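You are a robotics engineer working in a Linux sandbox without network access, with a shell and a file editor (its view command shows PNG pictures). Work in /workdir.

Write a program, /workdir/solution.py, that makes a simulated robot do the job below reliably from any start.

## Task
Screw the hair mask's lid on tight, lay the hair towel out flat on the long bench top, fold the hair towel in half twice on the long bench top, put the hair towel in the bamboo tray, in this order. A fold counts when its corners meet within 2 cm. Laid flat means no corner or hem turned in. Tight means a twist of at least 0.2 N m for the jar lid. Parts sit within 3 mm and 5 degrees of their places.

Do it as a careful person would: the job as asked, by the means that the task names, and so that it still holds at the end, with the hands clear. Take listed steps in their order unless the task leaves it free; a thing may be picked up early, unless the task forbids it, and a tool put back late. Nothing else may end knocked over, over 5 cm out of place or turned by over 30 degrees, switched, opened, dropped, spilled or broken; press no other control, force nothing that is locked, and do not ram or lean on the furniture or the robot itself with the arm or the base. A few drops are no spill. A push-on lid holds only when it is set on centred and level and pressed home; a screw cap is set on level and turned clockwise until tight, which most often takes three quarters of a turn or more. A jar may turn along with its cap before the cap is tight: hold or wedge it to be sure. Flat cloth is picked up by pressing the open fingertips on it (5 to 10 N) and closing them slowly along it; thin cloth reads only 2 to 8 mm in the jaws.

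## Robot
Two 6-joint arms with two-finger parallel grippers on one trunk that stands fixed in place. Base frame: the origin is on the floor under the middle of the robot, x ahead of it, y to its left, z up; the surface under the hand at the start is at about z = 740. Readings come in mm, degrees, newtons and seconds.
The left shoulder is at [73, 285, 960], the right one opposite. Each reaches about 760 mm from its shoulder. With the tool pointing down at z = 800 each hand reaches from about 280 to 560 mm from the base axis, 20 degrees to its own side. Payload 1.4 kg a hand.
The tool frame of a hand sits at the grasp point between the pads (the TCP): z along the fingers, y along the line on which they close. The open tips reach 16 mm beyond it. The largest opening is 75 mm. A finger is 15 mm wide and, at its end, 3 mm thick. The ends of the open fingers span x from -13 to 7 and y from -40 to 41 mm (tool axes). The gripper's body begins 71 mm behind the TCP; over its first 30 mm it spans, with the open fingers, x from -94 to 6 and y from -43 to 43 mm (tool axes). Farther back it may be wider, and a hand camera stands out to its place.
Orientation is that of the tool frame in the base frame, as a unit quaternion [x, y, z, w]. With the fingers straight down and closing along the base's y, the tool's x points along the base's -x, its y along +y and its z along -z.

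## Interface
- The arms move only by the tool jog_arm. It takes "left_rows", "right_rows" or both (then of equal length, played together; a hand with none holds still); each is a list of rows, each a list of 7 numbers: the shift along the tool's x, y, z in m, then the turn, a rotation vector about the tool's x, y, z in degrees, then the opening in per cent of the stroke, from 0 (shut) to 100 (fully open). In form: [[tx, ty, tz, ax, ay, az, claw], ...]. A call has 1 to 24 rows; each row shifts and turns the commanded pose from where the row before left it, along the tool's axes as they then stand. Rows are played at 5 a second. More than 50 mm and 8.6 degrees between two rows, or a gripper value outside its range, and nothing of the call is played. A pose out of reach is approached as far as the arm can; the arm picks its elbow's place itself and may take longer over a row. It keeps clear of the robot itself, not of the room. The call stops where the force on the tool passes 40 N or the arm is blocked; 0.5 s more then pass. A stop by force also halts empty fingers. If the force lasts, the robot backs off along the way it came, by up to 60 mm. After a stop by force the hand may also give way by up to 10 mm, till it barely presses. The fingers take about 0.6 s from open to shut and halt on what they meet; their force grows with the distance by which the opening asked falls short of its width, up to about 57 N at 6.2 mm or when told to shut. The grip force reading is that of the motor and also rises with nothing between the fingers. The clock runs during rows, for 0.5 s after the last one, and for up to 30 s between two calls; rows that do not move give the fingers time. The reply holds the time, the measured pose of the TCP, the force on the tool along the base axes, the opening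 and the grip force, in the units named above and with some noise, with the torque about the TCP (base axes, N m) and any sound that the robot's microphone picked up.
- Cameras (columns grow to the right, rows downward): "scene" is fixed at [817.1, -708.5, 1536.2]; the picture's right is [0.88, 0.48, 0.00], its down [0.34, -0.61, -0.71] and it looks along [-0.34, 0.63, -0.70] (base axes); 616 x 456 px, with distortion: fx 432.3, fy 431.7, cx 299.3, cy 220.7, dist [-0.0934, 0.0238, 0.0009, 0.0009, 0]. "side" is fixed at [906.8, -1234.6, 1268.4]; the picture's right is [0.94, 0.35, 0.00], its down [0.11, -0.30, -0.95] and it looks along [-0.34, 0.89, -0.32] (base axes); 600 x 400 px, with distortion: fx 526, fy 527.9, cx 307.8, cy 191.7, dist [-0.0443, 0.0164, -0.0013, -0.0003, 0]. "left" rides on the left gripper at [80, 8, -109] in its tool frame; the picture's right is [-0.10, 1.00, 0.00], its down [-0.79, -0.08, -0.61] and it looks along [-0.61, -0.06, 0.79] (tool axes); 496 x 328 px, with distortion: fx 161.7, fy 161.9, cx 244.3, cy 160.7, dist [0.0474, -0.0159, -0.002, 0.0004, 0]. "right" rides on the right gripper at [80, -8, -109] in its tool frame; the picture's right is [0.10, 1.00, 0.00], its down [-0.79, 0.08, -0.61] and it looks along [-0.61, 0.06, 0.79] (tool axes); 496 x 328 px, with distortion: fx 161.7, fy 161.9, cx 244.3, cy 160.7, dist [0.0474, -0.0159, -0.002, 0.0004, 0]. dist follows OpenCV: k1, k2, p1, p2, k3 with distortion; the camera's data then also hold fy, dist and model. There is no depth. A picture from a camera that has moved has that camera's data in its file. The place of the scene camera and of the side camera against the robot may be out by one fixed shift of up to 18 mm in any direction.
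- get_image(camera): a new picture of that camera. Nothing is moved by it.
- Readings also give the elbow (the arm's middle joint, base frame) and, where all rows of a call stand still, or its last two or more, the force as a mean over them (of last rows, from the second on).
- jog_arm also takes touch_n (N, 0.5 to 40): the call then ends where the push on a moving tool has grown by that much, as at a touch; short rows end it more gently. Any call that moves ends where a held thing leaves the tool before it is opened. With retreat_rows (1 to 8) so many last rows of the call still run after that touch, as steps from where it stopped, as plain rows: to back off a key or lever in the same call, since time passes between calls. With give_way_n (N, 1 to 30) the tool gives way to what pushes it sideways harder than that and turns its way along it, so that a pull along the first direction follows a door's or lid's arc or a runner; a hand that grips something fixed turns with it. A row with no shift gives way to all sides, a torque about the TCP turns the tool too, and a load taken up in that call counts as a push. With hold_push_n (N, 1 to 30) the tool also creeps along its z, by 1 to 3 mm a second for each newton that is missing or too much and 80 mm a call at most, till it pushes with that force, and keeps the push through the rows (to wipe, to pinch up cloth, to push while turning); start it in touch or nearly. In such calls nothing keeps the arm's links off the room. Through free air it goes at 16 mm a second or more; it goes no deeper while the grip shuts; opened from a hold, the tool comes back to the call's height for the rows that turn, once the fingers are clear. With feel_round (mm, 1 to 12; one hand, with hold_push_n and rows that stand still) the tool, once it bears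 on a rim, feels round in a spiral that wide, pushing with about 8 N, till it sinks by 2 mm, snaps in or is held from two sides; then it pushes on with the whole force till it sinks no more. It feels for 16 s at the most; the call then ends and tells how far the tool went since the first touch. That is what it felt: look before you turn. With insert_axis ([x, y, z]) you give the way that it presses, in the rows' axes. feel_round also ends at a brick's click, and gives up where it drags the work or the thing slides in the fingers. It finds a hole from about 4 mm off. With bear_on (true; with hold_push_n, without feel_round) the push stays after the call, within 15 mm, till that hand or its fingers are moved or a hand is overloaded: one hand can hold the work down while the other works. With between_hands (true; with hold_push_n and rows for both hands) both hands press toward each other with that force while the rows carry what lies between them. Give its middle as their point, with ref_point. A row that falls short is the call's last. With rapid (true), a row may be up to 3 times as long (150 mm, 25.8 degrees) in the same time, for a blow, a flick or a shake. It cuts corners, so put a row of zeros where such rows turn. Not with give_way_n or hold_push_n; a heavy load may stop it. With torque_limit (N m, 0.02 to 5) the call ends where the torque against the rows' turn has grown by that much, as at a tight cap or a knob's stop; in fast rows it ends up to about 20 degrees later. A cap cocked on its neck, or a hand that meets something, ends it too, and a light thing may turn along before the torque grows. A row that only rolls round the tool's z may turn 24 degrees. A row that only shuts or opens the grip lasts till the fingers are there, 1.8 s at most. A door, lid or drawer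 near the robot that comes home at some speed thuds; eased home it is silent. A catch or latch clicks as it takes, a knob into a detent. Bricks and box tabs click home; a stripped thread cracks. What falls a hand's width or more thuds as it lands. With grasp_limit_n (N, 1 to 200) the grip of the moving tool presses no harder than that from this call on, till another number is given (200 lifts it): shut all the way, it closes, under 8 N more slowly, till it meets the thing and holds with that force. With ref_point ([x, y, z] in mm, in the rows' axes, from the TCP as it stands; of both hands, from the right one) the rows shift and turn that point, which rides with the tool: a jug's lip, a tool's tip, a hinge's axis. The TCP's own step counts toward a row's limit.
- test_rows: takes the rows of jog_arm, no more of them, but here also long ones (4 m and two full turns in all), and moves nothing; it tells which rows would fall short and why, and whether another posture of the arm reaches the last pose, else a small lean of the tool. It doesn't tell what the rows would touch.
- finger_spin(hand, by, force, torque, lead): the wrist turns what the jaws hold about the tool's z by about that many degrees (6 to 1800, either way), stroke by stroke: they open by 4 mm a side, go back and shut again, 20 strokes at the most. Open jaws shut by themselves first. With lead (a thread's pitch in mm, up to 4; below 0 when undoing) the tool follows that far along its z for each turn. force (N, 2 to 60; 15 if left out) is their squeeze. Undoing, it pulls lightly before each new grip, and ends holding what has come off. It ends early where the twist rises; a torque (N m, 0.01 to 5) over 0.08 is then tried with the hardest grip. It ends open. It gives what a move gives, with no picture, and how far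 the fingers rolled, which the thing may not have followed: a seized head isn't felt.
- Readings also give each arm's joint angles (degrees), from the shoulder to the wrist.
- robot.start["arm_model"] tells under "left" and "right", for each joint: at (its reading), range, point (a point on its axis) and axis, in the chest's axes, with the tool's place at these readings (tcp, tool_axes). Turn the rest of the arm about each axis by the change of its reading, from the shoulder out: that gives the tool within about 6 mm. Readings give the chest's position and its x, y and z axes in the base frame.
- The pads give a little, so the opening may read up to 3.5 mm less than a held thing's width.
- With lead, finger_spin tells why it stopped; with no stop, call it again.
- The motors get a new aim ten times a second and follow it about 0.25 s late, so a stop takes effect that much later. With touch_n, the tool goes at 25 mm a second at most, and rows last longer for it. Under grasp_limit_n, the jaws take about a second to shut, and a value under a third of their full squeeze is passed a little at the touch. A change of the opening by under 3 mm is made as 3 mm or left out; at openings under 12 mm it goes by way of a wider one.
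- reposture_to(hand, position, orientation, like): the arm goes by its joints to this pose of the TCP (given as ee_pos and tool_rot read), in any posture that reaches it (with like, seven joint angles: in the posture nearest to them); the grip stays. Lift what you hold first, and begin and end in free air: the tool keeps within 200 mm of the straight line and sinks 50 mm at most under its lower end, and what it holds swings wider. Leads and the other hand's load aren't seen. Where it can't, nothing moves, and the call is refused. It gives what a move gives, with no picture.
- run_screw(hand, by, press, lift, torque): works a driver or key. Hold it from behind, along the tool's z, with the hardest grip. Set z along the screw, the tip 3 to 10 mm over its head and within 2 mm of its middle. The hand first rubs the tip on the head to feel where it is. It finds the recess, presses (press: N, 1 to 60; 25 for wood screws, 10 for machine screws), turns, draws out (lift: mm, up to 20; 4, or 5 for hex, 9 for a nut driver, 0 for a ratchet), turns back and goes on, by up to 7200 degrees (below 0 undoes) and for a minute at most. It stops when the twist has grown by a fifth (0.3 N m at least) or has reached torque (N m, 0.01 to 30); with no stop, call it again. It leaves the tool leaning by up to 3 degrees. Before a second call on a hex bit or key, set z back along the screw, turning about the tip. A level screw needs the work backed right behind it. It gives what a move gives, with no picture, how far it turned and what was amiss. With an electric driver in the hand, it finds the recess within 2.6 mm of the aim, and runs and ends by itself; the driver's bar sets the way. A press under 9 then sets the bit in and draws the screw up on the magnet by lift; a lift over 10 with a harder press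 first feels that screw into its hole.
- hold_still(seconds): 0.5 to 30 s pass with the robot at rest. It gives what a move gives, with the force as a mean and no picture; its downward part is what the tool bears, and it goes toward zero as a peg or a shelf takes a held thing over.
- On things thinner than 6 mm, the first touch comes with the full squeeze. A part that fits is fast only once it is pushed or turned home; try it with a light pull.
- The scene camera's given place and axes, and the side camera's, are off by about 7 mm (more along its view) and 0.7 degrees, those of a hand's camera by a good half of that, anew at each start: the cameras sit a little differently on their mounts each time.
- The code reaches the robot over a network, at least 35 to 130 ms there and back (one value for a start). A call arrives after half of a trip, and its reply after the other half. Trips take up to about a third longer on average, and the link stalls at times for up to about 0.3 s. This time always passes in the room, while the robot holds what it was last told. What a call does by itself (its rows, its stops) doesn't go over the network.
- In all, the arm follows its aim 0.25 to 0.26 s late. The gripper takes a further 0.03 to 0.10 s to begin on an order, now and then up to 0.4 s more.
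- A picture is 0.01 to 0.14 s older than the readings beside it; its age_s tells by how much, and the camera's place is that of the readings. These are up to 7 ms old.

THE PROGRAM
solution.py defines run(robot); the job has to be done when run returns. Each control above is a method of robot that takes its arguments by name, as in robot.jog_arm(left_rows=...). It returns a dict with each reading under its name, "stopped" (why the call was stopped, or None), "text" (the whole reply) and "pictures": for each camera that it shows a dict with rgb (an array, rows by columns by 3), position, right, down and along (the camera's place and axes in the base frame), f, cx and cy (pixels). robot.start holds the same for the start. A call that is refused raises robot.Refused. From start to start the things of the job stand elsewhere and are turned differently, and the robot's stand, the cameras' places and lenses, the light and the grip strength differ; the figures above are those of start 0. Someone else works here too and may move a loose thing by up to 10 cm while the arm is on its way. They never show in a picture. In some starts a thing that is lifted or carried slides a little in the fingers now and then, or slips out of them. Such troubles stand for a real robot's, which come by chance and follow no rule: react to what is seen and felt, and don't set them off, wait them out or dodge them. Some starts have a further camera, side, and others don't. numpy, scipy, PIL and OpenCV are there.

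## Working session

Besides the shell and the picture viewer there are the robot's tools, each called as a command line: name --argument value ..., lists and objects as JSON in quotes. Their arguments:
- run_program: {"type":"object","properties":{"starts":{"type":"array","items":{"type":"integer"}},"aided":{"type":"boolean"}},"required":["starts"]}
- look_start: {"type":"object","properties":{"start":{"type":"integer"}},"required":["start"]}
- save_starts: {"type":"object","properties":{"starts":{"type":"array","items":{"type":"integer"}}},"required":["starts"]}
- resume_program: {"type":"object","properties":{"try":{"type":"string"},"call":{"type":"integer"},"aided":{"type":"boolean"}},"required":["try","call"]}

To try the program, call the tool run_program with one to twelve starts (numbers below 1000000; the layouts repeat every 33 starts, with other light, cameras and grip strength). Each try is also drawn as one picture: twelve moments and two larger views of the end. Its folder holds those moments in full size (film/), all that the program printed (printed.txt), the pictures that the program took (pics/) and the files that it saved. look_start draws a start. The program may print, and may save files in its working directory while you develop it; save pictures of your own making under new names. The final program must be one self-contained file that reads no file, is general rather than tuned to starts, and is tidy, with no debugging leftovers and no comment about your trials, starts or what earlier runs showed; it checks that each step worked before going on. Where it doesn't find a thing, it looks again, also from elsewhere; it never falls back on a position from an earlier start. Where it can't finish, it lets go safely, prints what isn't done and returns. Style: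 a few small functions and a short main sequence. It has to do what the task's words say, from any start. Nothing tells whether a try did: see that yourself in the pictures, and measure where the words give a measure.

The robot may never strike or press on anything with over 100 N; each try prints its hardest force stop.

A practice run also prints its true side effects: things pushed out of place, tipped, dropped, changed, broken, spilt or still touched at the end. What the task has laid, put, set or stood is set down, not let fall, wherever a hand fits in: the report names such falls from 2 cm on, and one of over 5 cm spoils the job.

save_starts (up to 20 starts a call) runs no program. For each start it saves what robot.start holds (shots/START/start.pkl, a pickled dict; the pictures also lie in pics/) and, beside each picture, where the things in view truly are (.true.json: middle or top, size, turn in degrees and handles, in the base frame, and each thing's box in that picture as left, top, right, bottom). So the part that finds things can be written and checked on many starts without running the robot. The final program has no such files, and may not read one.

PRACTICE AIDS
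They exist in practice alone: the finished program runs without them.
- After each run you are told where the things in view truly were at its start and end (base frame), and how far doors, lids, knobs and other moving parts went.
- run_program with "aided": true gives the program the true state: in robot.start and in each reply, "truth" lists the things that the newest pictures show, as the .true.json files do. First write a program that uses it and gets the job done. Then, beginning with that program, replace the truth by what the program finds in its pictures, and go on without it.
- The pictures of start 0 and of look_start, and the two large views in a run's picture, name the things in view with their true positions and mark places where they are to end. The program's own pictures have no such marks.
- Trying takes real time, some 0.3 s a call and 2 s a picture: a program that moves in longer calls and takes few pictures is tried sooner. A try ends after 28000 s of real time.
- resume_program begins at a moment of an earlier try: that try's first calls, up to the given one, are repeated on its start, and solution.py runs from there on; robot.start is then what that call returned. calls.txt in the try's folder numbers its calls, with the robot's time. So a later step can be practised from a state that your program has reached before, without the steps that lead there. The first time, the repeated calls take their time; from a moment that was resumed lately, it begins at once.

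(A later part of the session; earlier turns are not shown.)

```bash
cd /workdir/dev; cat src/a_core.py; cat pk.py
```

```text
"""Screw the hair mask's lid on, lay the towel flat, fold it twice and put it in the tray.

Lengths are in mm and angles in degrees, in the robot's base frame.
"""
import itertools
import re

import cv2
import numpy as np
from scipy.ndimage import map_coordinates
from scipy.optimize import least_squares
from scipy.spatial.transform import Rotation

BENCH_Z = 740.0
UP = np.array([0.0, 0.0, 1.0])


class Trouble(Exception):
    """A step cannot be carried out."""


# ------------------------------------------------------------------ geometry

def turn(axis, degrees):
    """Rotation matrix about the x (0), y (1) or z (2) axis."""
    c, s = np.cos(np.radians(degrees)), np.sin(np.radians(degrees))
    i, j = (axis + 1) % 3, (axis + 2) % 3
    m = np.eye(3)
    m[i, i], m[i, j], m[j, i], m[j, j] = c, -s, s, c
    return m


def rotation(vector):
    return Rotation.from_rotvec(vector, degrees=True).as_matrix()


def rotation_vector(matrix):
    return Rotation.from_matrix(matrix).as_rotvec(degrees=True)


def norm(v):
    return np.linalg.norm(v, axis=-1)


def unit(v):
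    return v / np.maximum(norm(v), 1e-9)[..., None]


def bearing(v):
    return np.degrees(np.arctan2(v[1], v[0]))


def heading(degrees):
    return turn(2, degrees)[:, 0]


def wrap(degrees, period=360):
    return (degrees + period / 2) % period - period / 2


def at(point, height):
    """The point at this height over the bench."""
    return np.array([point[0], point[1], BENCH_Z + height])


def flat(v):
    return np.array([v[0], v[1], 0.0])


# ---------------------------------------------------------------- kinematics

DOWN = np.diag([-1.0, 1.0, -1.0])
SHOULDER, UPPER_ARM, FOREARM, WRIST, ELBOW_BEND = 20.0, 264.0, 252.3, 73.9, 13.76
TOOL = np.array([44.0, 0.0, 166.4])
TIP = np.array([-3.0, 0.0, 16.0])
LOW = np.array([-140, -85, 24, -86, -84, -115])
HIGH = np.array([140, 112, 168, 86, 84, 115])
STIFFNESS = np.array([80, 80, 80, 10, 10, 10])
FRICTION = np.array([0.2, 0.55, 0.35, 0.25, 0.1, 0.33])


def wrist_turn(pitch, side, roll):
    return turn(1, -pitch) @ turn(0, side) @ turn(2, roll) @ DOWN


def chain(base, q):
    """Places and axes of the six joints, then the fingertips' place and the tool's axes."""
    plane = turn(2, q[0])
    shoulder = base + plane[:, 0] * SHOULDER
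    elbow = shoulder + plane @ turn(1, q[1])[:, 2] * UPPER_ARM
    wrist = elbow + plane @ turn(1, q[1] + q[2] - ELBOW_BEND)[:, 2] * FOREARM
    link = plane @ turn(1, q[1] + q[2] + q[3] - 180)
    centre = wrist - link[:, 2] * WRIST
    tool = link @ wrist_turn(0, q[4], q[5])
    places = np.array([base, shoulder, elbow, wrist, centre, centre])
    axes = np.array([UP, plane[:, 1], plane[:, 1], plane[:, 1], link[:, 0], -tool[:, 2]])
    return places, axes, centre + tool @ (TOOL + TIP), tool


def inverse(base, tip, tool):
    """Joint angles that put the fingertips there; beyond the reach the elbow is straight."""
    centre = tip - tool @ (TOOL + TIP) - base
    swing = bearing(centre)
    local = turn(2, -swing) @ tool
    side = np.degrees(np.arcsin(np.clip(local[1, 2], -1, 1)))
    pitch = np.degrees(np.arctan2(local[0, 2], -local[2, 2]))
    roll = bearing(wrist_turn(pitch, side, 0).T @ local @ [1, 0, 0] * [1, -1, 0])
    out = norm(centre[:2]) - SHOULDER - WRIST * np.sin(np.radians(pitch))
    up = centre[2] + WRIST * np.cos(np.radians(pitch))
    cosine = (out ** 2 + up ** 2 - UPPER_ARM ** 2 - FOREARM ** 2) / (2 * UPPER_ARM * FOREARM)
    bend = np.arccos(np.clip(cosine, -1, 1))
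    lean = np.degrees(np.arctan2(out, up)
                      - np.arctan2(FOREARM * np.sin(bend), UPPER_ARM + FOREARM * np.cos(bend)))
    elbow = np.degrees(bend) + ELBOW_BEND
    return np.array([swing, lean, elbow, 180 - pitch - lean - elbow, side, roll])


def leaning(yaw, tilt):
    """The tool pointing down and toward yaw, with both fingertips at one height."""
    return turn(2, yaw) @ turn(1, -tilt) @ DOWN


def yaw_of(tool):
    return bearing(tool[:, 1]) - 90


def tilt_of(tool):
    return np.degrees(np.arccos(np.clip(-tool[2, 2], -1, 1)))


class Arm:
    """One arm. Its poses are those of the point between the fingertips, as they truly are."""

    def __init__(self, name):
        self.name = name
        self.sign = 1 if name == 'left' else -1
        self.base = np.array([60.0, 300.0 * self.sign, 960.0])
        self.offset = np.zeros(6)
        self.grip = 75.0
        self.load = None

    def read(self, reply):
        tool = Rotation.from_quat(reply[self.name + '_tool_rot']).as_matrix()
        self.read_pose = np.array(reply[self.name + '_ee_pos']), tool
        self.q = inverse(self.base, self.read_pose[0] + tool @ TIP, tool) + self.offset
        self.tip, self.tool = chain(self.base, self.q)[2:]
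        self.gap = reply[self.name + '_finger_gap']
        self.force = np.array(reply[self.name + '_contact_force'])
        self.torque = np.array(reply[self.name + '_wrist_torque'])

    def rest(self):
        """Take the measured pose as the commanded one."""
        self.sent, self.aim, self.trim = self.read_pose, self.q, np.zeros(6)

    def goal(self):
        return chain(self.base, self.aim)[2:]

    def leeway(self, q):
        """Degrees to the nearest joint limit."""
        return min((q - self.offset - LOW).min(), (HIGH - q + self.offset).min())

    def reaches(self, tip, tool, margin=2.0):
        return self.leeway(inverse(self.base, tip, tool)) > margin

    def pose(self, tip, pitch=0, roll=0, yaw=None, lift=0, side=0):
        """The pose with the pitch nearest to the one asked that is in reach, also when lifted."""
        for tilt in sorted(range(-20, 130), key=lambda other: abs(other - pitch)):
            tool = self.posed(tip, tilt, side, roll) if yaw is None else leaning(yaw, tilt)
            if self.reaches(tip, tool) and (not lift or self.reaches(tip + lift * UP, tool)):
                return tip, tool
        raise Trouble('the %s hand cannot reach %s' % (self.name, tip.round()))

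    def shifted(self, shift):
        """The aim moved by this much, with the wrist as it is where the reach allows."""
        return self.pose(self.goal()[0] + shift, round(180 - self.aim[1:4].sum()), self.aim[5], side=self.aim[4])

    def posed(self, tip, pitch, side=0.0, roll=0.0):
        """The tool's axes for wrist angles given against the arm's own plane."""
        wrist = wrist_turn(pitch, side, roll)
        way = (tip - self.base)[:2]
        skew = np.clip((wrist @ (TOOL + TIP))[1] / norm(way), -1, 1)
        return turn(2, bearing(way) - np.degrees(np.arcsin(skew))) @ wrist

    def line(self, start, end, shares):
        """Joint angles along the straight line between two postures."""
        tips = [chain(self.base, q)[2] for q in (start, end)]
        wrists = [np.array([180 - q[1:4].sum(), q[4], q[5]]) for q in (start, end)]
        path = []
        for share in shares:
            tip = tips[0] + share * (tips[1] - tips[0])
            wrist = wrists[0] + share * (wrists[1] - wrists[0])
            for extra in range(0, 60, 2):
                q = inverse(self.base, tip, self.posed(tip, *(wrist + [extra, 0, 0])))
                if self.leeway(q) > min(0, self.leeway(start), self.leeway(end)) - 0.5:
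                    break
            else:
                q = start + share * (end - start)
            path.append(q)
        return path

    def pushing(self, q, force):
        """How far the soft joints must be told beyond q to push with this force."""
        places, axes, tip, _ = chain(self.base, q)
        torques = np.cross(axes, (tip - places) / 1000) @ force
        return np.degrees(torques / STIFFNESS)

    def row(self, q, grip):
        """The row that takes the commanded pose to these joint angles."""
        tip, tool = chain(self.base, np.clip(q - self.offset, LOW - 2, HIGH + 2))[2:]
        place, (last_place, last_tool) = tip - tool @ TIP, self.sent
        shift, spin = last_tool.T @ (place - last_place), rotation_vector(last_tool.T @ tool)
        shift, spin = shift / max(1, norm(shift) / 49.5), spin / max(1, norm(spin) / 8.5)
        self.sent = last_place + last_tool @ shift, last_tool @ rotation(spin)
        return [*map(float, shift / 1000), *map(float, spin), float(np.clip(grip / 0.75, 0, 100))]


# -------------------------------------------------------------------- motion

# After a move this fast (mm/s) the soft arms get two more rows to stop swaying.
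BRISK = 120.0


class Body:
    """Both arms, moved together."""

    def __init__(self, robot):
        self.robot = robot
        self.left, self.right = self.arms = Arm('left'), Arm('right')
        self.update(robot.start)
        for arm in self.arms:
            arm.rest()
            arm.grip = arm.gap if arm.gap > 15 else 0.0

    def other(self, arm):
        return self.left if arm is self.right else self.right

    def update(self, reply):
        self.reply = reply
        for arm in self.arms:
            arm.read(reply)

    def play(self, paths, **options):
        """Run lists of (joint angles, opening), one for each arm. True if nothing stopped it."""
        first = setbacks = 0
        while first < len(next(iter(paths.values()))):
            steps = {arm: [(arm.row(*step), arm.sent) for step in path[first:first + 24]]
                     for arm, path in paths.items()}
            self.update(self.robot.jog_arm(**options, **{
                arm.name + '_rows': [row for row, _ in steps[arm]] for arm in paths}))
            why = self.reply['stopped']
            short = dict(re.findall(r'(\w+) hand out of reach[^:]*: row (\d+)', self.reply['text']))
            if why and 'left the tool' not in why:
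                for arm in paths:
                    arm.rest()
                return False
            done = 24
            if why or short:
                # Thin cloth can read as lost while it is held, so the rest is played too.
                done = int(re.search(r'row (\d+)', why).group(1) if why else min(short.values(), key=int))
                setbacks += 1
                for arm in paths:
                    arm.sent = arm.read_pose if why or arm.name in short else steps[arm][done - 1][1]
            if setbacks > 8:
                for arm in paths:
                    arm.rest()
                raise Trouble('the arms cannot follow their way')
            first += max(1, done - bool(why))
        return True

    def allows(self, arm, tip, tool):
        """Whether the arm keeps clear of the robot itself in this pose."""
        tip, tool = chain(arm.base, inverse(arm.base, tip, tool) - arm.offset)[2:]
        place, axes = arm.sent
        row = [*axes.T @ (tip - tool @ TIP - place) / 1000, *rotation_vector(axes.T @ tool), 100]
        return 'would meet' not in self.robot.test_rows(**{arm.name + '_rows': [list(map(float, row))]})['text']

    def move(self, routes, speed=200.0, smooth=False, push=0.0, spin=37.5, opening=None, rows=1, **options):
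        """Take each arm along its route: a pose (tip, tool or None), or a list of poses."""
        legs = {}
        for arm, route in routes.items():
            stops = [arm.aim]
            for tip, tool in route if isinstance(route, list) else [route]:
                tool = chain(arm.base, stops[-1])[3] if tool is None else tool
                stops.append(inverse(arm.base, tip, tool))
                if arm.leeway(stops[-1]) < -3:
                    raise Trouble('the %s hand cannot reach %s' % (arm.name, tip.round()))
            legs[arm] = list(zip(stops, stops[1:]))
        lengths = np.max([[self.rows_needed(arm, *leg, speed, spin) for leg in legs[arm]]
                          for arm in legs], axis=0) + 1e-6
        count = max(rows, int(np.ceil(lengths.sum() * (1.5 if smooth else 1))))
        times = np.arange(1, count + 1) / count
        if smooth:
            times = times ** 2 * (3 - 2 * times)
        progress = np.interp(times * lengths.sum(), np.r_[0, lengths.cumsum()],
                             np.arange(len(lengths) + 1))
        paths = {}
        for arm in legs:
            paths[arm] = []
            grips = np.linspace(arm.grip, arm.grip if opening is None else opening, count + 1)[1:]
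            for along, arm.grip in zip(progress, grips):
                leg = min(int(along), len(lengths) - 1)
                q = arm.line(*legs[arm][leg], [along - leg])[0]
                moving = abs(q - arm.aim) > 0.03
                arm.trim = np.where(moving, FRICTION * np.sign(q - arm.aim), arm.trim)
                arm.aim = q
                paths[arm].append((q + arm.trim + arm.pushing(q, -push * UP), arm.grip))
            if speed >= BRISK and not options:
                paths[arm] += 2 * paths[arm][-1:]
        return self.play(paths, **options)

    @staticmethod
    def rows_needed(arm, start, end, speed, spin):
        poses = [chain(arm.base, q)[2:] for q in arm.line(start, end, np.linspace(0, 1, 5))]
        angle = 4 * max(norm(rotation_vector(a[1].T @ b[1])) for a, b in zip(poses, poses[1:]))
        return 5 * max(norm(poses[-1][0] - poses[0][0]) / speed, angle / spin)

    def settle(self, arms, within=1.5):
        """Creep on against the joints' friction till the readings agree with the aim."""
        for _ in range(4):
            late = [arm for arm in arms if norm(arm.goal()[0] - arm.tip) > within]
            if not late:
                return
            for arm in late:
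                miss = arm.aim - arm.q
                held = arm.trim + miss
                loose = FRICTION * np.sign(miss) * 0.8
                fresh = np.where(held * miss > loose * miss, held, loose)
                arm.trim = np.clip(np.where(abs(miss) > 0.08, fresh, arm.trim), -1.5, 1.5)
            self.play({arm: [(arm.aim + arm.trim, arm.grip)] for arm in late})

    def set_grip(self, openings, rows=1, push=0.0, **options):
        """Open or shut the fingers over so many rows, pushing down with this force."""
        paths = {}
        for arm, opening in openings.items():
            q = arm.aim + arm.trim + arm.pushing(arm.aim, -push * UP)
            paths[arm] = [(q, g) for g in np.linspace(arm.grip, opening, rows + 1)[1:]]
            arm.grip = opening
        return self.play(paths, **options)

    def press(self, arms, force):
        """Bear down with this force, without any other motion."""
        self.set_grip({arm: arm.grip for arm in arms}, 2, force)

    def wait(self, seconds):
        self.update(self.robot.hold_still(seconds=seconds))
from tw import *
def packet(S,room,b):
    G['b']=b; room.places={CLOSED:np.array([250,-560,740.])}; room.slack=30
    a=b.left; a.grip=75; pic(S,'left','right'); C=S.C(); c=np.array(S.truth['hair towel']['centre'])
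    box=Shape(c,bearing(C.mean(0)-c)-62,(131,218))
    b.move({b.right:parked(b.right),a:view(a,box.centre,200)})
    box=outline(room,[room.look(a.name)],box)[0]; state(S,box,'start'); return a,box
def even(room,arm,box,side,out=100,pull=30,high=30):
    b=room.body; o=side*box.axes[:,1]
    straddle(room,arm,box,side,0,62,10,30,out)
< truncated lines 356-428 >
....point([near+out if out>0 else far+out,hem])
        log('  end %.0f %.0f hem %.0f'%(near,far,hem))
        if norm(end-last)<25: break
    pin=end-depth*o; poses,tilt=sweep(arm,box,1,pin,0,thickness,30)
    body.move({arm:poses[:2]},speed=120); body.settle([arm],2.0); body.move({arm:poses[2]},speed=25); body.press([arm],6)
    for pose,opening in zip(poses[3:],(50,32)): body.move({arm:pose},push=6,opening=opening,rows=4)
    def P_(gap,lean):
        for t in range(tilt,60):
            tool=tipped(box,t,lean); p=at(pin,thickness+8*np.sin(np.radians(t)))+gap/2*tool[:,1]
            if arm.reaches(p,tool): return p,tool
    body.move({arm:P_(loose,back)},push=4,opening=loose,rows=5); LOC(box,'leaned'); pic(G['S'],arm.name)
    body.move({arm:P_(14,back)},push=4,opening=16,rows=3)
    body.set_grip({arm:0},3,4); LOC(box,'straddled'); pic(G['S'],arm.name)
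    return tipped(box,tilt,30)
def even2(room,arm,box,out,back,tag='',**k):
    o=box.axes[:,1]; tool=straddle2(room,arm,box,out,back,**k); start,t0=arm.goal(); tw_=unit(flat(start-arm.base))
    carry(room.body,{arm:[leaned(arm,at(start-x*o,h),t,tw_) for x,h,t in ((2,40,t0),(16,120,leaning(box.yaw,tilt_of(t0)*0)),(36,235,tool))]})
    LOC(box,'up')
    poses,place=bench_way(room,arm,turn(2,-bearing(o))@tool,box,1)
    nb=outline(room,[lay_packet(room,arm,poses,place)],place)[0]
    state(G['S'],nb,tag); log('  box',nb.size,(nb.centre-place.centre)@place.axes,'%.1f'%(nb.yaw-place.yaw)); return nb
def fold2(room,strip,side=1,lean0=15,lean1=50,depth=42,thick=5,gd=52,flap=43,low=22,tag='fold2',pics=True):
    body,along=room.body,side*strip.axes[:,1]; dv.GRIP_DEPTH=gd
    arm,tilt,drag=fold_plan(room,strip,side)
    body.move({body.other(arm):parked(body.other(arm))})
    tilt,inside=straddle(room,arm,strip,-side,tilt,depth,thick,lean0); log('  plan',arm.name,tilt,drag,'inside %.0f'%inside)
    if pics: pic(G['S'],arm.name)
    strip=Shape(strip.centre-drag*along,strip.yaw,strip.size)
    def route(goal,*stops): return {arm:[tipped_pose(arm,at(goal-short*along,h),strip,tilt,side*l) for short,h,l in stops]}
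    goal=arm.goal()[0]+(2*(LENGTH/2-flap)-drag)*along
    carry(body,route(goal,(360-drag,25,-lean0),(364,45,-10),(316,95,lean1*.3),(230,140,lean1),(190,150,lean1),(140,135,lean1)))
    for stops in [(70,95,lean1)],[(18,45,lean1),(0,low,lean1)]:
        near,far,hem=towel_end(room,arm,strip,side); log('  dest %.0f %.0f hem %.0f'%(near,far,hem)); LOC(strip,'up')
        goal=strip.point([far-inside+3,hem-side*flap]); carry(body,route(goal,*stops),90)
    body.settle([arm]); LOC(strip,'over'); log('tilt %.0f'%tilt_of(arm.tool))
    if pics: pic(G['S'],arm.name)
    p,t=arm.goal()
    body.move({arm:(p+4*UP,t)},60,opening=26,rows=4)
    body.move({arm:tipped_pose(arm,p+4*UP-60*t[:,2],strip,tilt,side*lean1)},speed=80)
    expected=Shape(strip.point([far-WIDTH/4,hem-side*LENGTH/4]),strip.yaw,(WIDTH/2,LENGTH/2))
    body.move({arm:[arm.shifted(40*UP),view(arm,expected.centre,200)]})
    box=outline(room,[room.look(arm.name)],expected)[0]; state(G['S'],box,tag); log('  box',box.size)
    body.move({arm:parked(arm)}); shots(room,body.left,box,tag); return box
def shots(room,arm,box,tag):
    """pictures of the corner stack with the truth"""
    S=G['S']; b=room.body; arm.grip=75; pics={}
    for name,(x,y),h,t,yaw in (('top',(-15,-35),75,0,0),('end',(10,-10),70,25,-90),('steep',(15,-35),50,5,-90)):
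        try: b.move({arm:arm.pose(at(box.point(np.array([131,box.size[1]])/2+[x,y]),h),t,yaw=box.yaw+yaw)},spin=45); pics[name]=room.look(arm.name)
        except Trouble as e: log('no view',name)
    n=len(glob.glob('/workdir/dev/cs/*.pkl'))
    for p in pics.values(): p.camera=copy.copy(p.camera); p.camera.arm=copy.deepcopy(p.camera.arm)
    pickle.dump(dict(pics=pics,C=S.C(),box=box,tag='%d %s'%(runno(),tag),bench=room.bench),open('/workdir/dev/cs/%03d.pkl'%n,'wb'))
def nudge(room,arm,box,by,inx=22,iny=9,span=72,push=5,tag='',back=0):
    b=room.body; o=box.axes[:,1]; arm.grip=span
    b.move({arm:arm.pose(at(box.point([box.size[0]/2-60,box.size[1]/2-10]),75),0,yaw=box.yaw)})
    near,far,hem=towel_end(room,arm,box,1); log('  end %.0f %.0f hem %.0f'%(near,far,hem))
    place=(box.point([far-inx,hem-iny-span/2]),box.yaw,-by/2*o)
    b.move({arm:[over(arm,place,55),over(arm,place,35)]},speed=130); b.settle([arm],2.0)
    b.move({arm:over(arm,place,10)},speed=25); b.press([arm],push); LOC(box,'pressed')
    b.move({arm:over(arm,place,10,1)},push=push,opening=span-by,rows=5); b.press([arm],push); LOC(box,'closed')
    if back:
        b.move({arm:over(arm,place,10,1-back/by)},push=push,opening=span-by+back,rows=4); LOC(box,'back')
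    b.move({arm:arm.shifted(60*UP)},speed=60); LOC(box,'left'); pic(G['S'],arm.name); state(G['S'],box,tag)
def shift_top(room,strip,side=1,by=14,jaws=38,inx=13,iny=25,lift=45,back=0,push=7):
    b=room.body; places={}; S=G['S']
    b.move({a:a.pose(at(strip.point([15,a.sign*(LENGTH/2-25)]),75),0,yaw=strip.yaw) for a in b.arms})
    for a in b.arms:
        near,far,hem=towel_end(room,a,strip,a.sign); log('  end',a.name,'%.0f %.0f %.0f'%(near,far,hem))
        places[a]=(strip.point([far-inx,hem-a.sign*iny]),strip.yaw,-jaws/2*a.sign*strip.axes[:,1])
    LOC(strip,'before'); touch(b,places,jaws); LOC(strip,'touch'); ok=gather(b,places); LOC(strip,'pinched'); pic(S,'left','right')
    base={a:a.goal() for a in b.arms}
    def way(*st): return {a:[a.pose(at(base[a][0]+x*strip.axes[:,0]+side*y*strip.axes[:,1],h),round(tilt_of(base[a][1])),yaw=yaw_of(base[a][1])) for x,y,h in st] for a in b.arms}
    b.move(way((-2,0,20),(-lift**2/200-2,0,lift+10)),speed=60); LOC(strip,'lifted'); pic(S,'left','right')
    b.move(way((-lift**2/200-2,by+back,lift+10)),speed=40); b.settle(b.arms); LOC(strip,'shifted')
    b.move(way((-2,by,22),(0,by,10)),speed=50); b.settle(b.arms); LOC(strip,'lowered')
    release(b,{a:jaws/2*a.sign*strip.axes[:,1] for a in b.arms},jaws); LOC(strip,'released'); pic(S,'left','right')
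def midfold2(S,room,strip,side=1,opening=60,end=-40,x=0,lean=45,off=0,tag='mid2'):
    b=room.body; arm=room.nearest(strip.centre); al=side*strip.axes[:,1]
    b.move({b.other(arm):parked(b.other(arm))})
    LOC(strip,'before'); mid=((S.C().mean(0)-strip.centre)@strip.axes)[1]
    pinch(b,{arm:(strip.point([x,mid+off]),strip.yaw,np.zeros(3))},opening); LOC(strip,'pinched'); pic(S,arm.name)
    start,tool=arm.goal(); t0=round(tilt_of(tool))
    def way(*st): return {arm:[tipped_pose(arm,at(start+(y+end)*al,h),strip,t0,-side*l) for y,h,l in st]}
    carry(b,way((-end,60,0),(-end,150,0),(-end,240,0))); LOC(strip,'up'); pic(S,arm.name)
    carry(b,way((250,240,25))); LOC(strip,'out'); log('tilt',tilt_of(arm.tool),rotation_vector(arm.tool@tool.T)@strip.axes); pic(S,arm.name,b.other(arm).name)
    b.move(way((240,212,25),(150,175,lean-5)),speed=100); LOC(strip,'touched'); pic(S,arm.name)
    b.move(way((90,112,lean),(25,35,lean),(0,20,lean)),speed=100); b.settle([arm]); LOC(strip,'over'); pic(S,arm.name)
    b.set_grip({arm:30},4)
    p,t=arm.goal(); b.move({arm:(p-55*t[:,2],t)},speed=100)
    place=Shape(start+(end+100)*al,strip.yaw,(131,218))
    b.move({arm:view(arm,place.centre,200)})
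    box=outline(room,[room.look(arm.name)],place)[0]; log('box',box.size,(box.centre-place.centre)@place.axes,box.yaw-place.yaw); LOC(box,'laid'); state(S,box,tag)
    return box
def flat_of(S,room,b):
    G['b']=b; room.places={CLOSED:np.array([250,-560,740.])}; room.slack=30; pic(S,'left'); return tsheet(S)
def SHEAR(tag):
    S=G['S']; b=G['b']; C=S.C(); u=unit(flat(b.left.tip-b.right.tip)); v=np.array([u[1],-u[0],0])
    f=lambda d:'along %5.1f across %5.1f up %5.1f'%(d@u,d@v,d[2])
    log('  shear',tag,'|',f(C[1]-C[0]),'|',f(C[2]-C[3]),'gaps',b.left.gap,b.right.gap)
def fold_over(room,box,side=1,shift=12,jaws=40,edge=7,iny=18,flap=50,high=115,low=20,opening=50,fwd=8,straddled=False):
    b=room.body; S=G['S']; X,Y=box.axes.T; places={}; yaws={}
    for a in b.arms:
        p=box.point([-WIDTH/2+edge+jaws/2,a.sign*(LENGTH/2-iny)])
        yaws[a]=min((box.yaw-90,box.yaw+90),key=lambda y:abs(wrap(y-bearing(p-a.base)))); places[a]=(p,yaws[a],np.zeros(3)); a.grip=jaws
    b.move({a:over(a,places[a],50) for a in b.arms}); LOC(box,'before')
    for a in b.arms:
        near,far,hem=towel_end(room,a,box,a.sign); log('  first',a.name,'%.0f %.0f hem %.0f'%(near,far,hem),yaws[a]-box.yaw)
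        places[a]=(box.point([near+edge+jaws/2,hem-a.sign*iny]),yaws[a],np.zeros(3))
    pinch(b,places,jaws); LOC(box,'pinched'); pic(S,'left','right')
    start={a:a.goal() for a in b.arms}
    def way(goal,*st): return {a:[leaned(a,at(goal[a]+x*X+a.sign*2*Y,h),start[a][1],X) for x,h in st] for a in b.arms}
    g={a:start[a][0] for a in b.arms}
    carry(b,way(g,(0,50),(0,high),(25,high-8))); LOC(box,'up')
    for st in [(-45,75)],[(-10,35),(0,low)]:
        ends={a:towel_end(room,a,box,a.sign) for a in b.arms}; log('  dest',*[np.round(e) for e in ends.values()])
        mid=np.mean([e[2] for e in ends.values()]); half=(start[b.left][0]-start[b.right][0])@Y/2
        g={a:box.point([ends[a][1]-flap,mid+side*shift+a.sign*half]) for a in b.arms}
        carry(b,way(g,*st),80); LOC(box,'on')
    b.settle(b.arms); LOC(box,'over'); pic(S,'left','right'); log('tilts',[round(tilt_of(a.tool)) for a in b.arms])
    b.set_grip({a:opening for a in b.arms},4); LOC(box,'open'); pic(S,'left','right')
    b.move(way(g,(fwd,45),(fwd+15,75)),speed=80); LOC(box,'risen')
    far=np.mean([e[1] for e in ends.values()])
    return check_strip(room,Shape(box.point([far-WIDTH/4,mid]),box.yaw,(WIDTH/2,LENGTH)))
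def fold2p(room,strip,side=1,jaws=44,edge=18,gd=48,flap=68,lean1=20,low=26,opening=56,tag='fold2p',push=7):
    body,along=room.body,side*strip.axes[:,1]; dv.GRIP_DEPTH=gd; S=G['S']
    arm,tilt,drag=fold_plan(room,strip,side); arm.grip=jaws
    body.move({body.other(arm):parked(body.other(arm))})
    end=strip.point([strip.size[0]/2-gd,-side*LENGTH/2])
    body.move({arm:arm.pose(at(end+10*along-35*strip.axes[:,0],75),tilt,yaw=strip.yaw)})
    near,far,hem=towel_end(room,arm,strip,-side); log('  end %.0f %.0f hem %.0f'%(near,far,hem))
    p=strip.point([far-gd,hem+side*(edge+jaws/2)])
    tilt=max(tilt,least_tilt(arm,p,strip.yaw)); tool=leaning(strip.yaw,tilt); H=lambda h:(at(p,h+8*np.sin(np.radians(tilt))),tool)
    body.move({arm:[H(45),H(22)]},speed=130); body.settle([arm],2.0); body.move({arm:H(6)},speed=25); body.press([arm],push); LOC(strip,'down')
    body.move({arm:H(5)},push=push,opening=0,rows=8); body.press([arm],push); LOC(strip,'straddled'); pic(S,arm.name)
    inside=far-(arm.tip-strip.centre)@strip.axes[:,0]
    log('  plan',arm.name,'tilt',tilt,'drag',drag,'inside %.0f'%inside,'gap',arm.gap)
    strip=Shape(strip.centre-drag*along,strip.yaw,strip.size)
    def route(goal,*stops): return {arm:[tipped_pose(arm,at(goal-short*along,h),strip,tilt,side*l) for short,h,l in stops]}
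    run_=LENGTH-flap-edge-jaws/2
    goal=arm.goal()[0]+(run_-drag)*along
    carry(body,route(goal,(run_-drag,30,0),(run_,50,0),(run_-35,100,0),(175,145,5),(125,130,10)))
    for stops in [(65,90,lean1)],[(18,48,lean1),(0,low,lean1)]:
        near,far,hem=towel_end(room,arm,strip,side); log('  dest %.0f %.0f hem %.0f'%(near,far,hem)); LOC(strip,'up')
        goal=strip.point([far-inside+3,hem-side*flap]); carry(body,route(goal,*stops),90)
    body.settle([arm]); LOC(strip,'over'); pic(S,arm.name)
    body.set_grip({arm:opening},4); LOC(strip,'open'); pic(S,arm.name)
    body.move(route(goal,(-14,low+8,lean1),(-38,low+24,lean1),(-52,low+55,lean1)),speed=80)
    expected=Shape(strip.point([far-WIDTH/4,hem-side*LENGTH/4]),strip.yaw,(WIDTH/2,LENGTH/2))
    body.move({arm:view(arm,expected.centre,200)})
    box=check_packet(room,room.look(arm.name),expected,'after the second fold'); state(S,box,tag); return box
def griptest(room,strip,arm,side,tilt,depth,thick=5,most=15):
    b=room.body; S=G['S']; o=side*strip.axes[:,1]; L=dv.LOC; dv.LOC=lambda *a:None
    def ends_(tag):
        C=S.C(); k=[i for i in range(4) if (C[i]-strip.centre)@o>0]; return tag+' '+' '.join('(%d,%d,%d)'%((C[i]-arm.tip)@strip.axes[:,0],(C[i]-arm.tip)@o,C[i,2]-arm.tip[2]) for i in k)
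    pic(S,arm.name); before=ends_('before')
    try: straddle(room,arm,strip,side,tilt,depth,thick,most)
    finally: dv.LOC=L
    g0=arm.gap; s=ends_('shut'); p,t=arm.goal()
    b.move({arm:[(p+25*UP,t),(p+110*UP-45*o,t)]},120,smooth=True); pic(S,arm.name); g1=arm.gap; u=ends_('up')
    b.move({arm:[(p+25*UP+3*o,t),(p+5*UP+3*o,t)]},120,smooth=True)
    b.move({arm:(p+3*UP+(depth/2+3)*o,tipped(strip,tilt,side*6))},push=2,opening=depth+8,rows=6); b.move({arm:arm.shifted(70*UP)},speed=140); pic(S,arm.name)
    log('##',arm.name,'depth',depth,'tilt',tilt,'gap',g0,g1,before,s,u,ends_('after'))
def side_lift(room,arm,packet,out=95,depth=62,lean=30,thick=10):
    box=Shape(packet.centre,packet.yaw-90,packet.size[::-1]); o=-box.axes[:,1]; L=dv.LOC; dv.LOC=lambda b,t:L(packet,t)
    W=dv.WIDTH
    try:
        b=room.body; end=box.point([out-box.size[0]/2,-box.size[1]/2]); arm.grip=75
        for _ in range(3):
            tilt=sweep(arm,box,-1,end-depth*o,0,thick,lean)[1]
            b.move({arm:arm.pose(at(end-10*o-35*box.axes[:,0],85),tilt,yaw=box.yaw)})
            near,far,hem=towel_end(room,arm,box,-1); last,end=end,box.point([near+out,hem]); log('  end',arm.name,'%.0f %.0f hem %.0f'%(near,far,hem),'tilt',tilt)
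            if norm(end-last)<25: break
        poses,tilt=sweep(arm,box,-1,end-depth*o,0,thick,lean)
        b.move({arm:poses[:2]},speed=120); b.settle([arm],2.0); b.move({arm:poses[2]},speed=25); b.press([arm],6); L(packet,'down')
        for pose,opening in zip(poses[3:],(50,32,18,thick+8)): b.move({arm:pose},push=6,opening=opening,rows=4)
        b.set_grip({arm:0},3,5); L(packet,'straddled'); pic(G['S'],arm.name)
    finally: dv.LOC=L
    start,tool=arm.goal()
    carry(b,{arm:[leaned(arm,at(start-back*o,h),tool,unit(flat(start-arm.base))) for back,h in ((2,30),(16,90),(50,170))]}); L(packet,'up'); pic(G['S'],arm.name,'scene')
    return turn(2,-packet.yaw)@tool,(start-packet.centre)@packet.axes
def side_lay(room,arm,tool,off,place,tag,z=0):
    b=room.body; t=turn(2,place.yaw)@tool
    def way(*st): return {arm:[leaned(arm,at(place.point([off[0]+x,off[1]]),h+z),t,-place.axes[:,1]) for x,h in st]}
    carry(b,way((115,170),(115,120),(65,85),(20,46),(0,18)),100); b.settle([arm]); LOC(place,'over'); pic(G['S'],arm.name)
    b.move(way((-13,18)),60,opening=40,rows=6); b.move(way((-20,20)),60,opening=56,rows=2)
    b.move({arm:way((-30,110))[arm]+[view(arm,place.centre,200)]},speed=120)
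    box=outline(room,[room.look(arm.name)],place)[0]; LOC(place,'on the bench'); state(G['S'],box,tag); log('  box',box.size,(box.centre-place.centre)@place.axes); return box
def tray_place(room,arm):
    t=room.tray; axis=bearing(t.centre-arm.base)+wrap(t.yaw-bearing(t.centre-arm.base),180)
    return Shape(t.centre+8*heading(axis+90),axis+90,(131,218))
```

```bash
cd /workdir; ls runs/107_start13 runs/070*; ls dev | head -150 | tr '\n' ' '; sed -n 1,60p dev/tw.py | cut -c1-220
```

```text
runs/070_start13:
calls.txt
film
film.png
log.txt
pics
printed.txt
solution.py

runs/107_start13:
calls.txt
film
film.png
log.txt
pics
printed.txt
solution.py
__pycache__ _e.py build.py cache cal.py cam.py cs cs_show.py dry.py dv.py ed.py f_regrip.py fake.py fit0.py fit1.py job_all.py job_jar.py job_towel.py jp.py last.py ld.py lg.sh lib0.py lidfit.py mkcache.py mp.py ms.py pk.py pl.py ps.py sheet.py src src_v104 src_v45 src_v62 src_v75 src_v79 src_v97 stiff.py t.py t_cal2.py t_dry.py t_dry2.py t_extra.py t_f1.py t_find.py t_lay.py t_lean.py t_mask.py t_mid.py t_ortho.py t_pose.py t_reach.py t_sheets.py t_site.py t_strip.py t_truthfit.py t_votes.py tips.py tmp.py tw.py tw_old.py from jp import *
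import copy
def P(*x): return np.array(x,float)
def boot(robot,fresh=False):
    """Room, from a cached survey where there is one"""
    S=Spy(robot); G['S']=S
    f='/workdir/dev/cache/%d.pkl'%startno()
    if not S.start.get('pictures') or 'left' not in S.start['pictures'] or 'right' not in S.start['pictures'] or 'left_ee_pos' not in S.start:
        r=S.hold_still(seconds=0.5); S.start=dict(r,pictures={c:S.get_image(camera=c)['pictures'][c] for c in ('scene','left','right')})
    room=Room(S)
    if os.path.exists(f) and not fresh:
        D=pickle.load(open(f,'rb'))
        for a in room.body.arms: a.offset=D['off'][a.name]
        room.body.update(room.body.reply)
        for a in room.body.arms: a.rest()
        for n,c in room.cameras.items(): c.error,c.wood,c.light=D['cam'][n]
        for k in('bench','tray','board','heap'): setattr(room,k,Shape(*D[k]))
    else:
        room.survey(); save(room)
    return S,room,room.body
def save(room):
    D=dict(off={a.name:a.offset for a in room.body.arms},cam={n:(c.error,c.wood,c.light) for n,c in room.cameras.items()})
    for k in('bench','tray','board','heap'): s=getattr(room,k); D[k]=(s.centre,s.yaw,s.size,s.height)
    pickle.dump(D,open('/workdir/dev/cache/%d.pkl'%startno(),'wb'))
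def pic(S,*cams): return [S.get_image(camera=c)['pictures'][c] for c in cams]
def ends(S):
    """corners as far-left, far-right, near-left, near-right of a roughly flat towel"""
    C=S.C(); pairs=sorted([(0,3),(1,2)],key=lambda p:-C[list(p),0].sum())
    return [k for p in pairs for k in sorted(p,key=lambda k:-C[k,1])]
def tpinch(b,T,opening=37,push=7,rows=8,h=50):
    """T: arm->(point,tool)"""
    for a in T: a.grip=opening
    b.move({a:(at(p,h),R) for a,(p,R) in T.items()})
    b.move({a:(p+UP*(8*np.sin(np.radians(tilt_of(R)))+5),R) for a,(p,R) in T.items()},speed=100)
    b.settle(list(T))
    b.set_grip({a:opening for a in T},2,push); b.set_grip({a:0 for a in T},rows,push)
def guard(job):
    def run(robot):
        try: job(*boot(robot))
        except Exception:
            import traceback; log('ERROR',*[l.strip()[-90:] for l in traceback.format_exc().split('\n') if 'File' in l or ': ' in l][-4:])
    return run
def runno(): return int(os.getcwd().split('/')[-1].split('_')[0])
def cbox(S,yaw):
    C=S.C(); return boxed(C,yaw)
def pairs(S,box,tag):
    """long-fold corner offsets in the box's frame: top minus bottom"""
    C=S.C(); out=[]
    for i,j in ((0,1),(2,3)):
        lo,hi=sorted((i,j),key=lambda k:C[k,2]); out.append('%s z%.0f'%(((C[hi]-C[lo])@box.axes).round(),C[hi,2]-740))
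    t=S.truth['hair towel']; log(tag,'[%d]'%S.n,*out,'open',t['lies_open'],'top',t['top_z']-740)
def side_places(room,box,v):
    """pinch places on the short hems, v from the middle, by each hand's own picture"""
    b=room.body; out={}
    b.move({a:view(a,box.point([0,200*a.sign]),200) for a in b.arms})
    for a in b.arms:
        pt=Patch(room,[room.look(a.name)],box.point([0,200*a.sign]),200,4)
        L=(pt.points-box.centre)@box.axes; end=L[:,1]*a.sign; m=end>np.percentile(end,99)-60
        lo,hi=L[m,0].min(),L[m,0].max(); mid=(lo+hi)/2; u=end[abs(L[:,0]-mid-v)<10].max()
        C=(G['S'].C()-box.centre)@box.axes; C=C[C[:,1]*a.sign>0]
```

```bash
cd /workdir; sed -n 7,85p dev/pk.py | cut -c1-260; tail -25 runs/107_start13/calls.txt | cut -c1-150
```

```text
    box=outline(room,[room.look(a.name)],box)[0]; state(S,box,'start'); return a,box
def even(room,arm,box,side,out=100,pull=30,high=30):
    b=room.body; o=side*box.axes[:,1]
    straddle(room,arm,box,side,0,62,10,30,out)
    start,tool=arm.goal(); tw_=unit(flat(start-arm.base))
    def way(*st): return {arm:[leaned(arm,at(start+x*o,h),tool,tw_) for x,h in st]}
    carry(b,way((0,high),(pull-15,max(36,high/2)),(pull,20)),100); LOC(box,'over')
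    b.move(way((pull+13,20)),60,opening=40,rows=8); b.move(way((pull+27,20)),60,opening=70,rows=3)
    place=Shape(box.centre+pull*o,box.yaw,(131,218))
    b.move({arm:way((pull+27,110))[arm]+[view(arm,place.centre,200)]},speed=120)
    return outline(room,[room.look(arm.name)],place)[0]
def hang(room,arm,box,out):
    poses,place=bench_way(room,arm,lift_packet(room,arm,box,1,out),box,1)
    return outline(room,[lay_packet(room,arm,poses,place)],place)[0]
def tray(S,room,box):
    try: put_in_tray(room,box,1)
    except Trouble as e: log('## trouble',e)
    state(S,Shape(room.tray.centre,room.tray.yaw-90+180*(np.cos(np.radians(room.tray.yaw))<0),(131,218)),'tray')
def strip_of(S,room,b):
    G['b']=b; room.places={CLOSED:np.array([250,-560,740.])}; room.slack=30
    pic(S,'left'); return check_strip(room,strip_box(S))
def midfold(S,room,strip,side=1,opening=56,end=150,x=0):
    b=room.body; arm=room.nearest(room.tray.centre); al=side*strip.axes[:,1]
    b.move({b.other(arm):parked(b.other(arm))})
    log('strip',strip.centre,strip.yaw); LOC(strip,'before')
    pinch(b,{arm:(strip.point([x,0]),strip.yaw,np.zeros(3))},opening); LOC(strip,'pinched')
    start,tool=arm.goal()
    def way(*st): return {arm:[leaned(arm,at(start+y*al,h),tool,-al,l) for y,h,l in st]}
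    carry(b,way((0,60,0),(0,150,0),(-20,265,10),(end-320,265,20))); LOC(strip,'up'); log('lean',rotation_vector(arm.tool@tool.T)); pic(S,arm.name,'right')
    b.move(way((end-310,235,20),(end-190,185,30)),speed=100); LOC(strip,'touched'); pic(S,arm.name)
    b.move(way((end-110,118,40),(end-30,42,45),(end,20,45)),speed=100); b.settle([arm]); LOC(strip,'over')
    b.set_grip({arm:30},4)
    b.move({arm:leaned(arm,arm.goal()[0]-60*arm.goal()[1][:,2],arm.goal()[1],-al)},speed=100)
    place=Shape(start+(end-95)*al,strip.yaw,(131,218))
    b.move({arm:view(arm,place.centre,200)})
    box=outline(room,[room.look(arm.name)],place)[0]; log('box',box.size,(box.centre-place.centre)@place.axes,box.yaw-place.yaw); LOC(box,'laid')
    return box
def shear(room,arm,box,out=80,extra=30,most=30,high=235,tag='',pull=0):
    """straddle, hang, lay with more lean"""
    b=room.body; o=box.axes[:,1]
    straddle(room,arm,box,1,0,62,10,most,out)
    start,tool=arm.goal(); tw_=unit(flat(start-arm.base)); R=rotation(-extra*box.axes[:,0])
    log('  lean at grip %.0f'%np.degrees(np.arcsin(-tool[:,2]@o)),'gap',arm.gap,'from hem',(start-box.centre)@o-box.size[1]/2)
    def way(*st): return {arm:[leaned(arm,at(start+x*o,h),rotation(-e*extra*box.axes[:,0])@tool,tw_) for x,h,e in st]}
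    if high>200:
        carry(b,way((-2,30,0),(-16,120,0),(-36,235,.5)))
        carry(b,way((pull-180,235,.5),(pull-180,187,.5),(pull-125,160,1),(pull-55,95,1),(pull-15,40,1),(pull,24,1)),100)
    else:
        carry(b,way((-2,30,0),(-10,high,.5),(pull-20,max(high/2,30),1),(pull,24,1)),100)
    b.settle([arm]); LOC(box,'over'); pic(S_[0],arm.name)
    p,t=arm.goal()
    b.move({arm:(p+6*UP+5*o,t)},60,opening=36,rows=6)
    b.move({arm:leaned(arm,arm.goal()[0]-70*t[:,2],t,tw_)},speed=80)
    place=Shape(box.centre+(pull+5)*o,box.yaw,(131,218))
    b.move({arm:[arm.shifted(50*UP),view(arm,place.centre,200)]},speed=120)
    nb=outline(room,[room.look(arm.name)],place)[0]; state(G['S'],nb,tag); log('  box',nb.size,(nb.centre-box.centre)@box.axes,nb.yaw-box.yaw); return nb
class _S:
    def __getitem__(s,i): return G['S']
S_=_S()
def slide(room,arm,strip,side,way=12,push=4,inx=22,iny=30,grip=0):
    b=room.body; o=side*strip.axes[:,1]
    b.move({arm:view(arm,strip.point([30,side*(LENGTH/2-30)]),110)})
    near,far,hem=towel_end(room,arm,strip,side); log('  ends %.0f %.0f %.0f'%(near,far,hem))
    p=strip.point([far-inx,hem-side*iny]); place=(p,strip.yaw,way*o)
    arm.grip=grip
    b.move({arm:[over(arm,place,45),over(arm,place,20)]},speed=130); b.settle([arm],2.0)
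    b.move({arm:over(arm,place,10)},speed=25); b.press([arm],push); LOC(strip,'pressed')
    b.move({arm:over(arm,place,10,1)},speed=15,push=push); b.press([arm],push); LOC(strip,'slid')
    b.move({arm:arm.shifted(60*UP)},speed=100); LOC(strip,'left')
def straddle2(room,arm,box,out,back,depth=62,thickness=10,loose=24):
    """like straddle, but the jaws shut with this lean"""
    body,o=room.body,box.axes[:,1]; side=1
    end=box.point([out-WIDTH/4,box.size[1]/2]); arm.grip=75
    for _ in range(4):
        tilt=sweep(arm,box,1,end-depth*o,0,thickness,30)[1]
        body.move({arm:arm.pose(at(end-10*o-35*box.axes[:,0],75),tilt,yaw=box.yaw)})
        near,far,hem=towel_end(room,arm,box,1); last,end=end,box.point([near+out if out>0 else far+out,hem])
        log('  end %.0f %.0f hem %.0f'%(near,far,hem))
        if norm(end-last)<25: break
149 225.3 s jog_arm
150 225.4 s get_image
151 227.2 s jog_arm
152 228.9 s jog_arm
153 229.9 s jog_arm
154 231.8 s jog_arm
155 233.6 s jog_arm
156 235.4 s jog_arm
157 237.2 s jog_arm
158 238.5 s jog_arm
159 238.6 s get_image
160 241.8 s jog_arm
161 241.9 s get_image
162 242.0 s get_image
163 247.4 s jog_arm
164 252.6 s jog_arm
165 253.4 s jog_arm
166 254.2 s jog_arm
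167 255.0 s jog_arm
168 255.8 s jog_arm
169 255.9 s get_image
170 257.7 s jog_arm
171 258.7 s jog_arm
172 261.5 s jog_arm
173 261.6 s get_image
```

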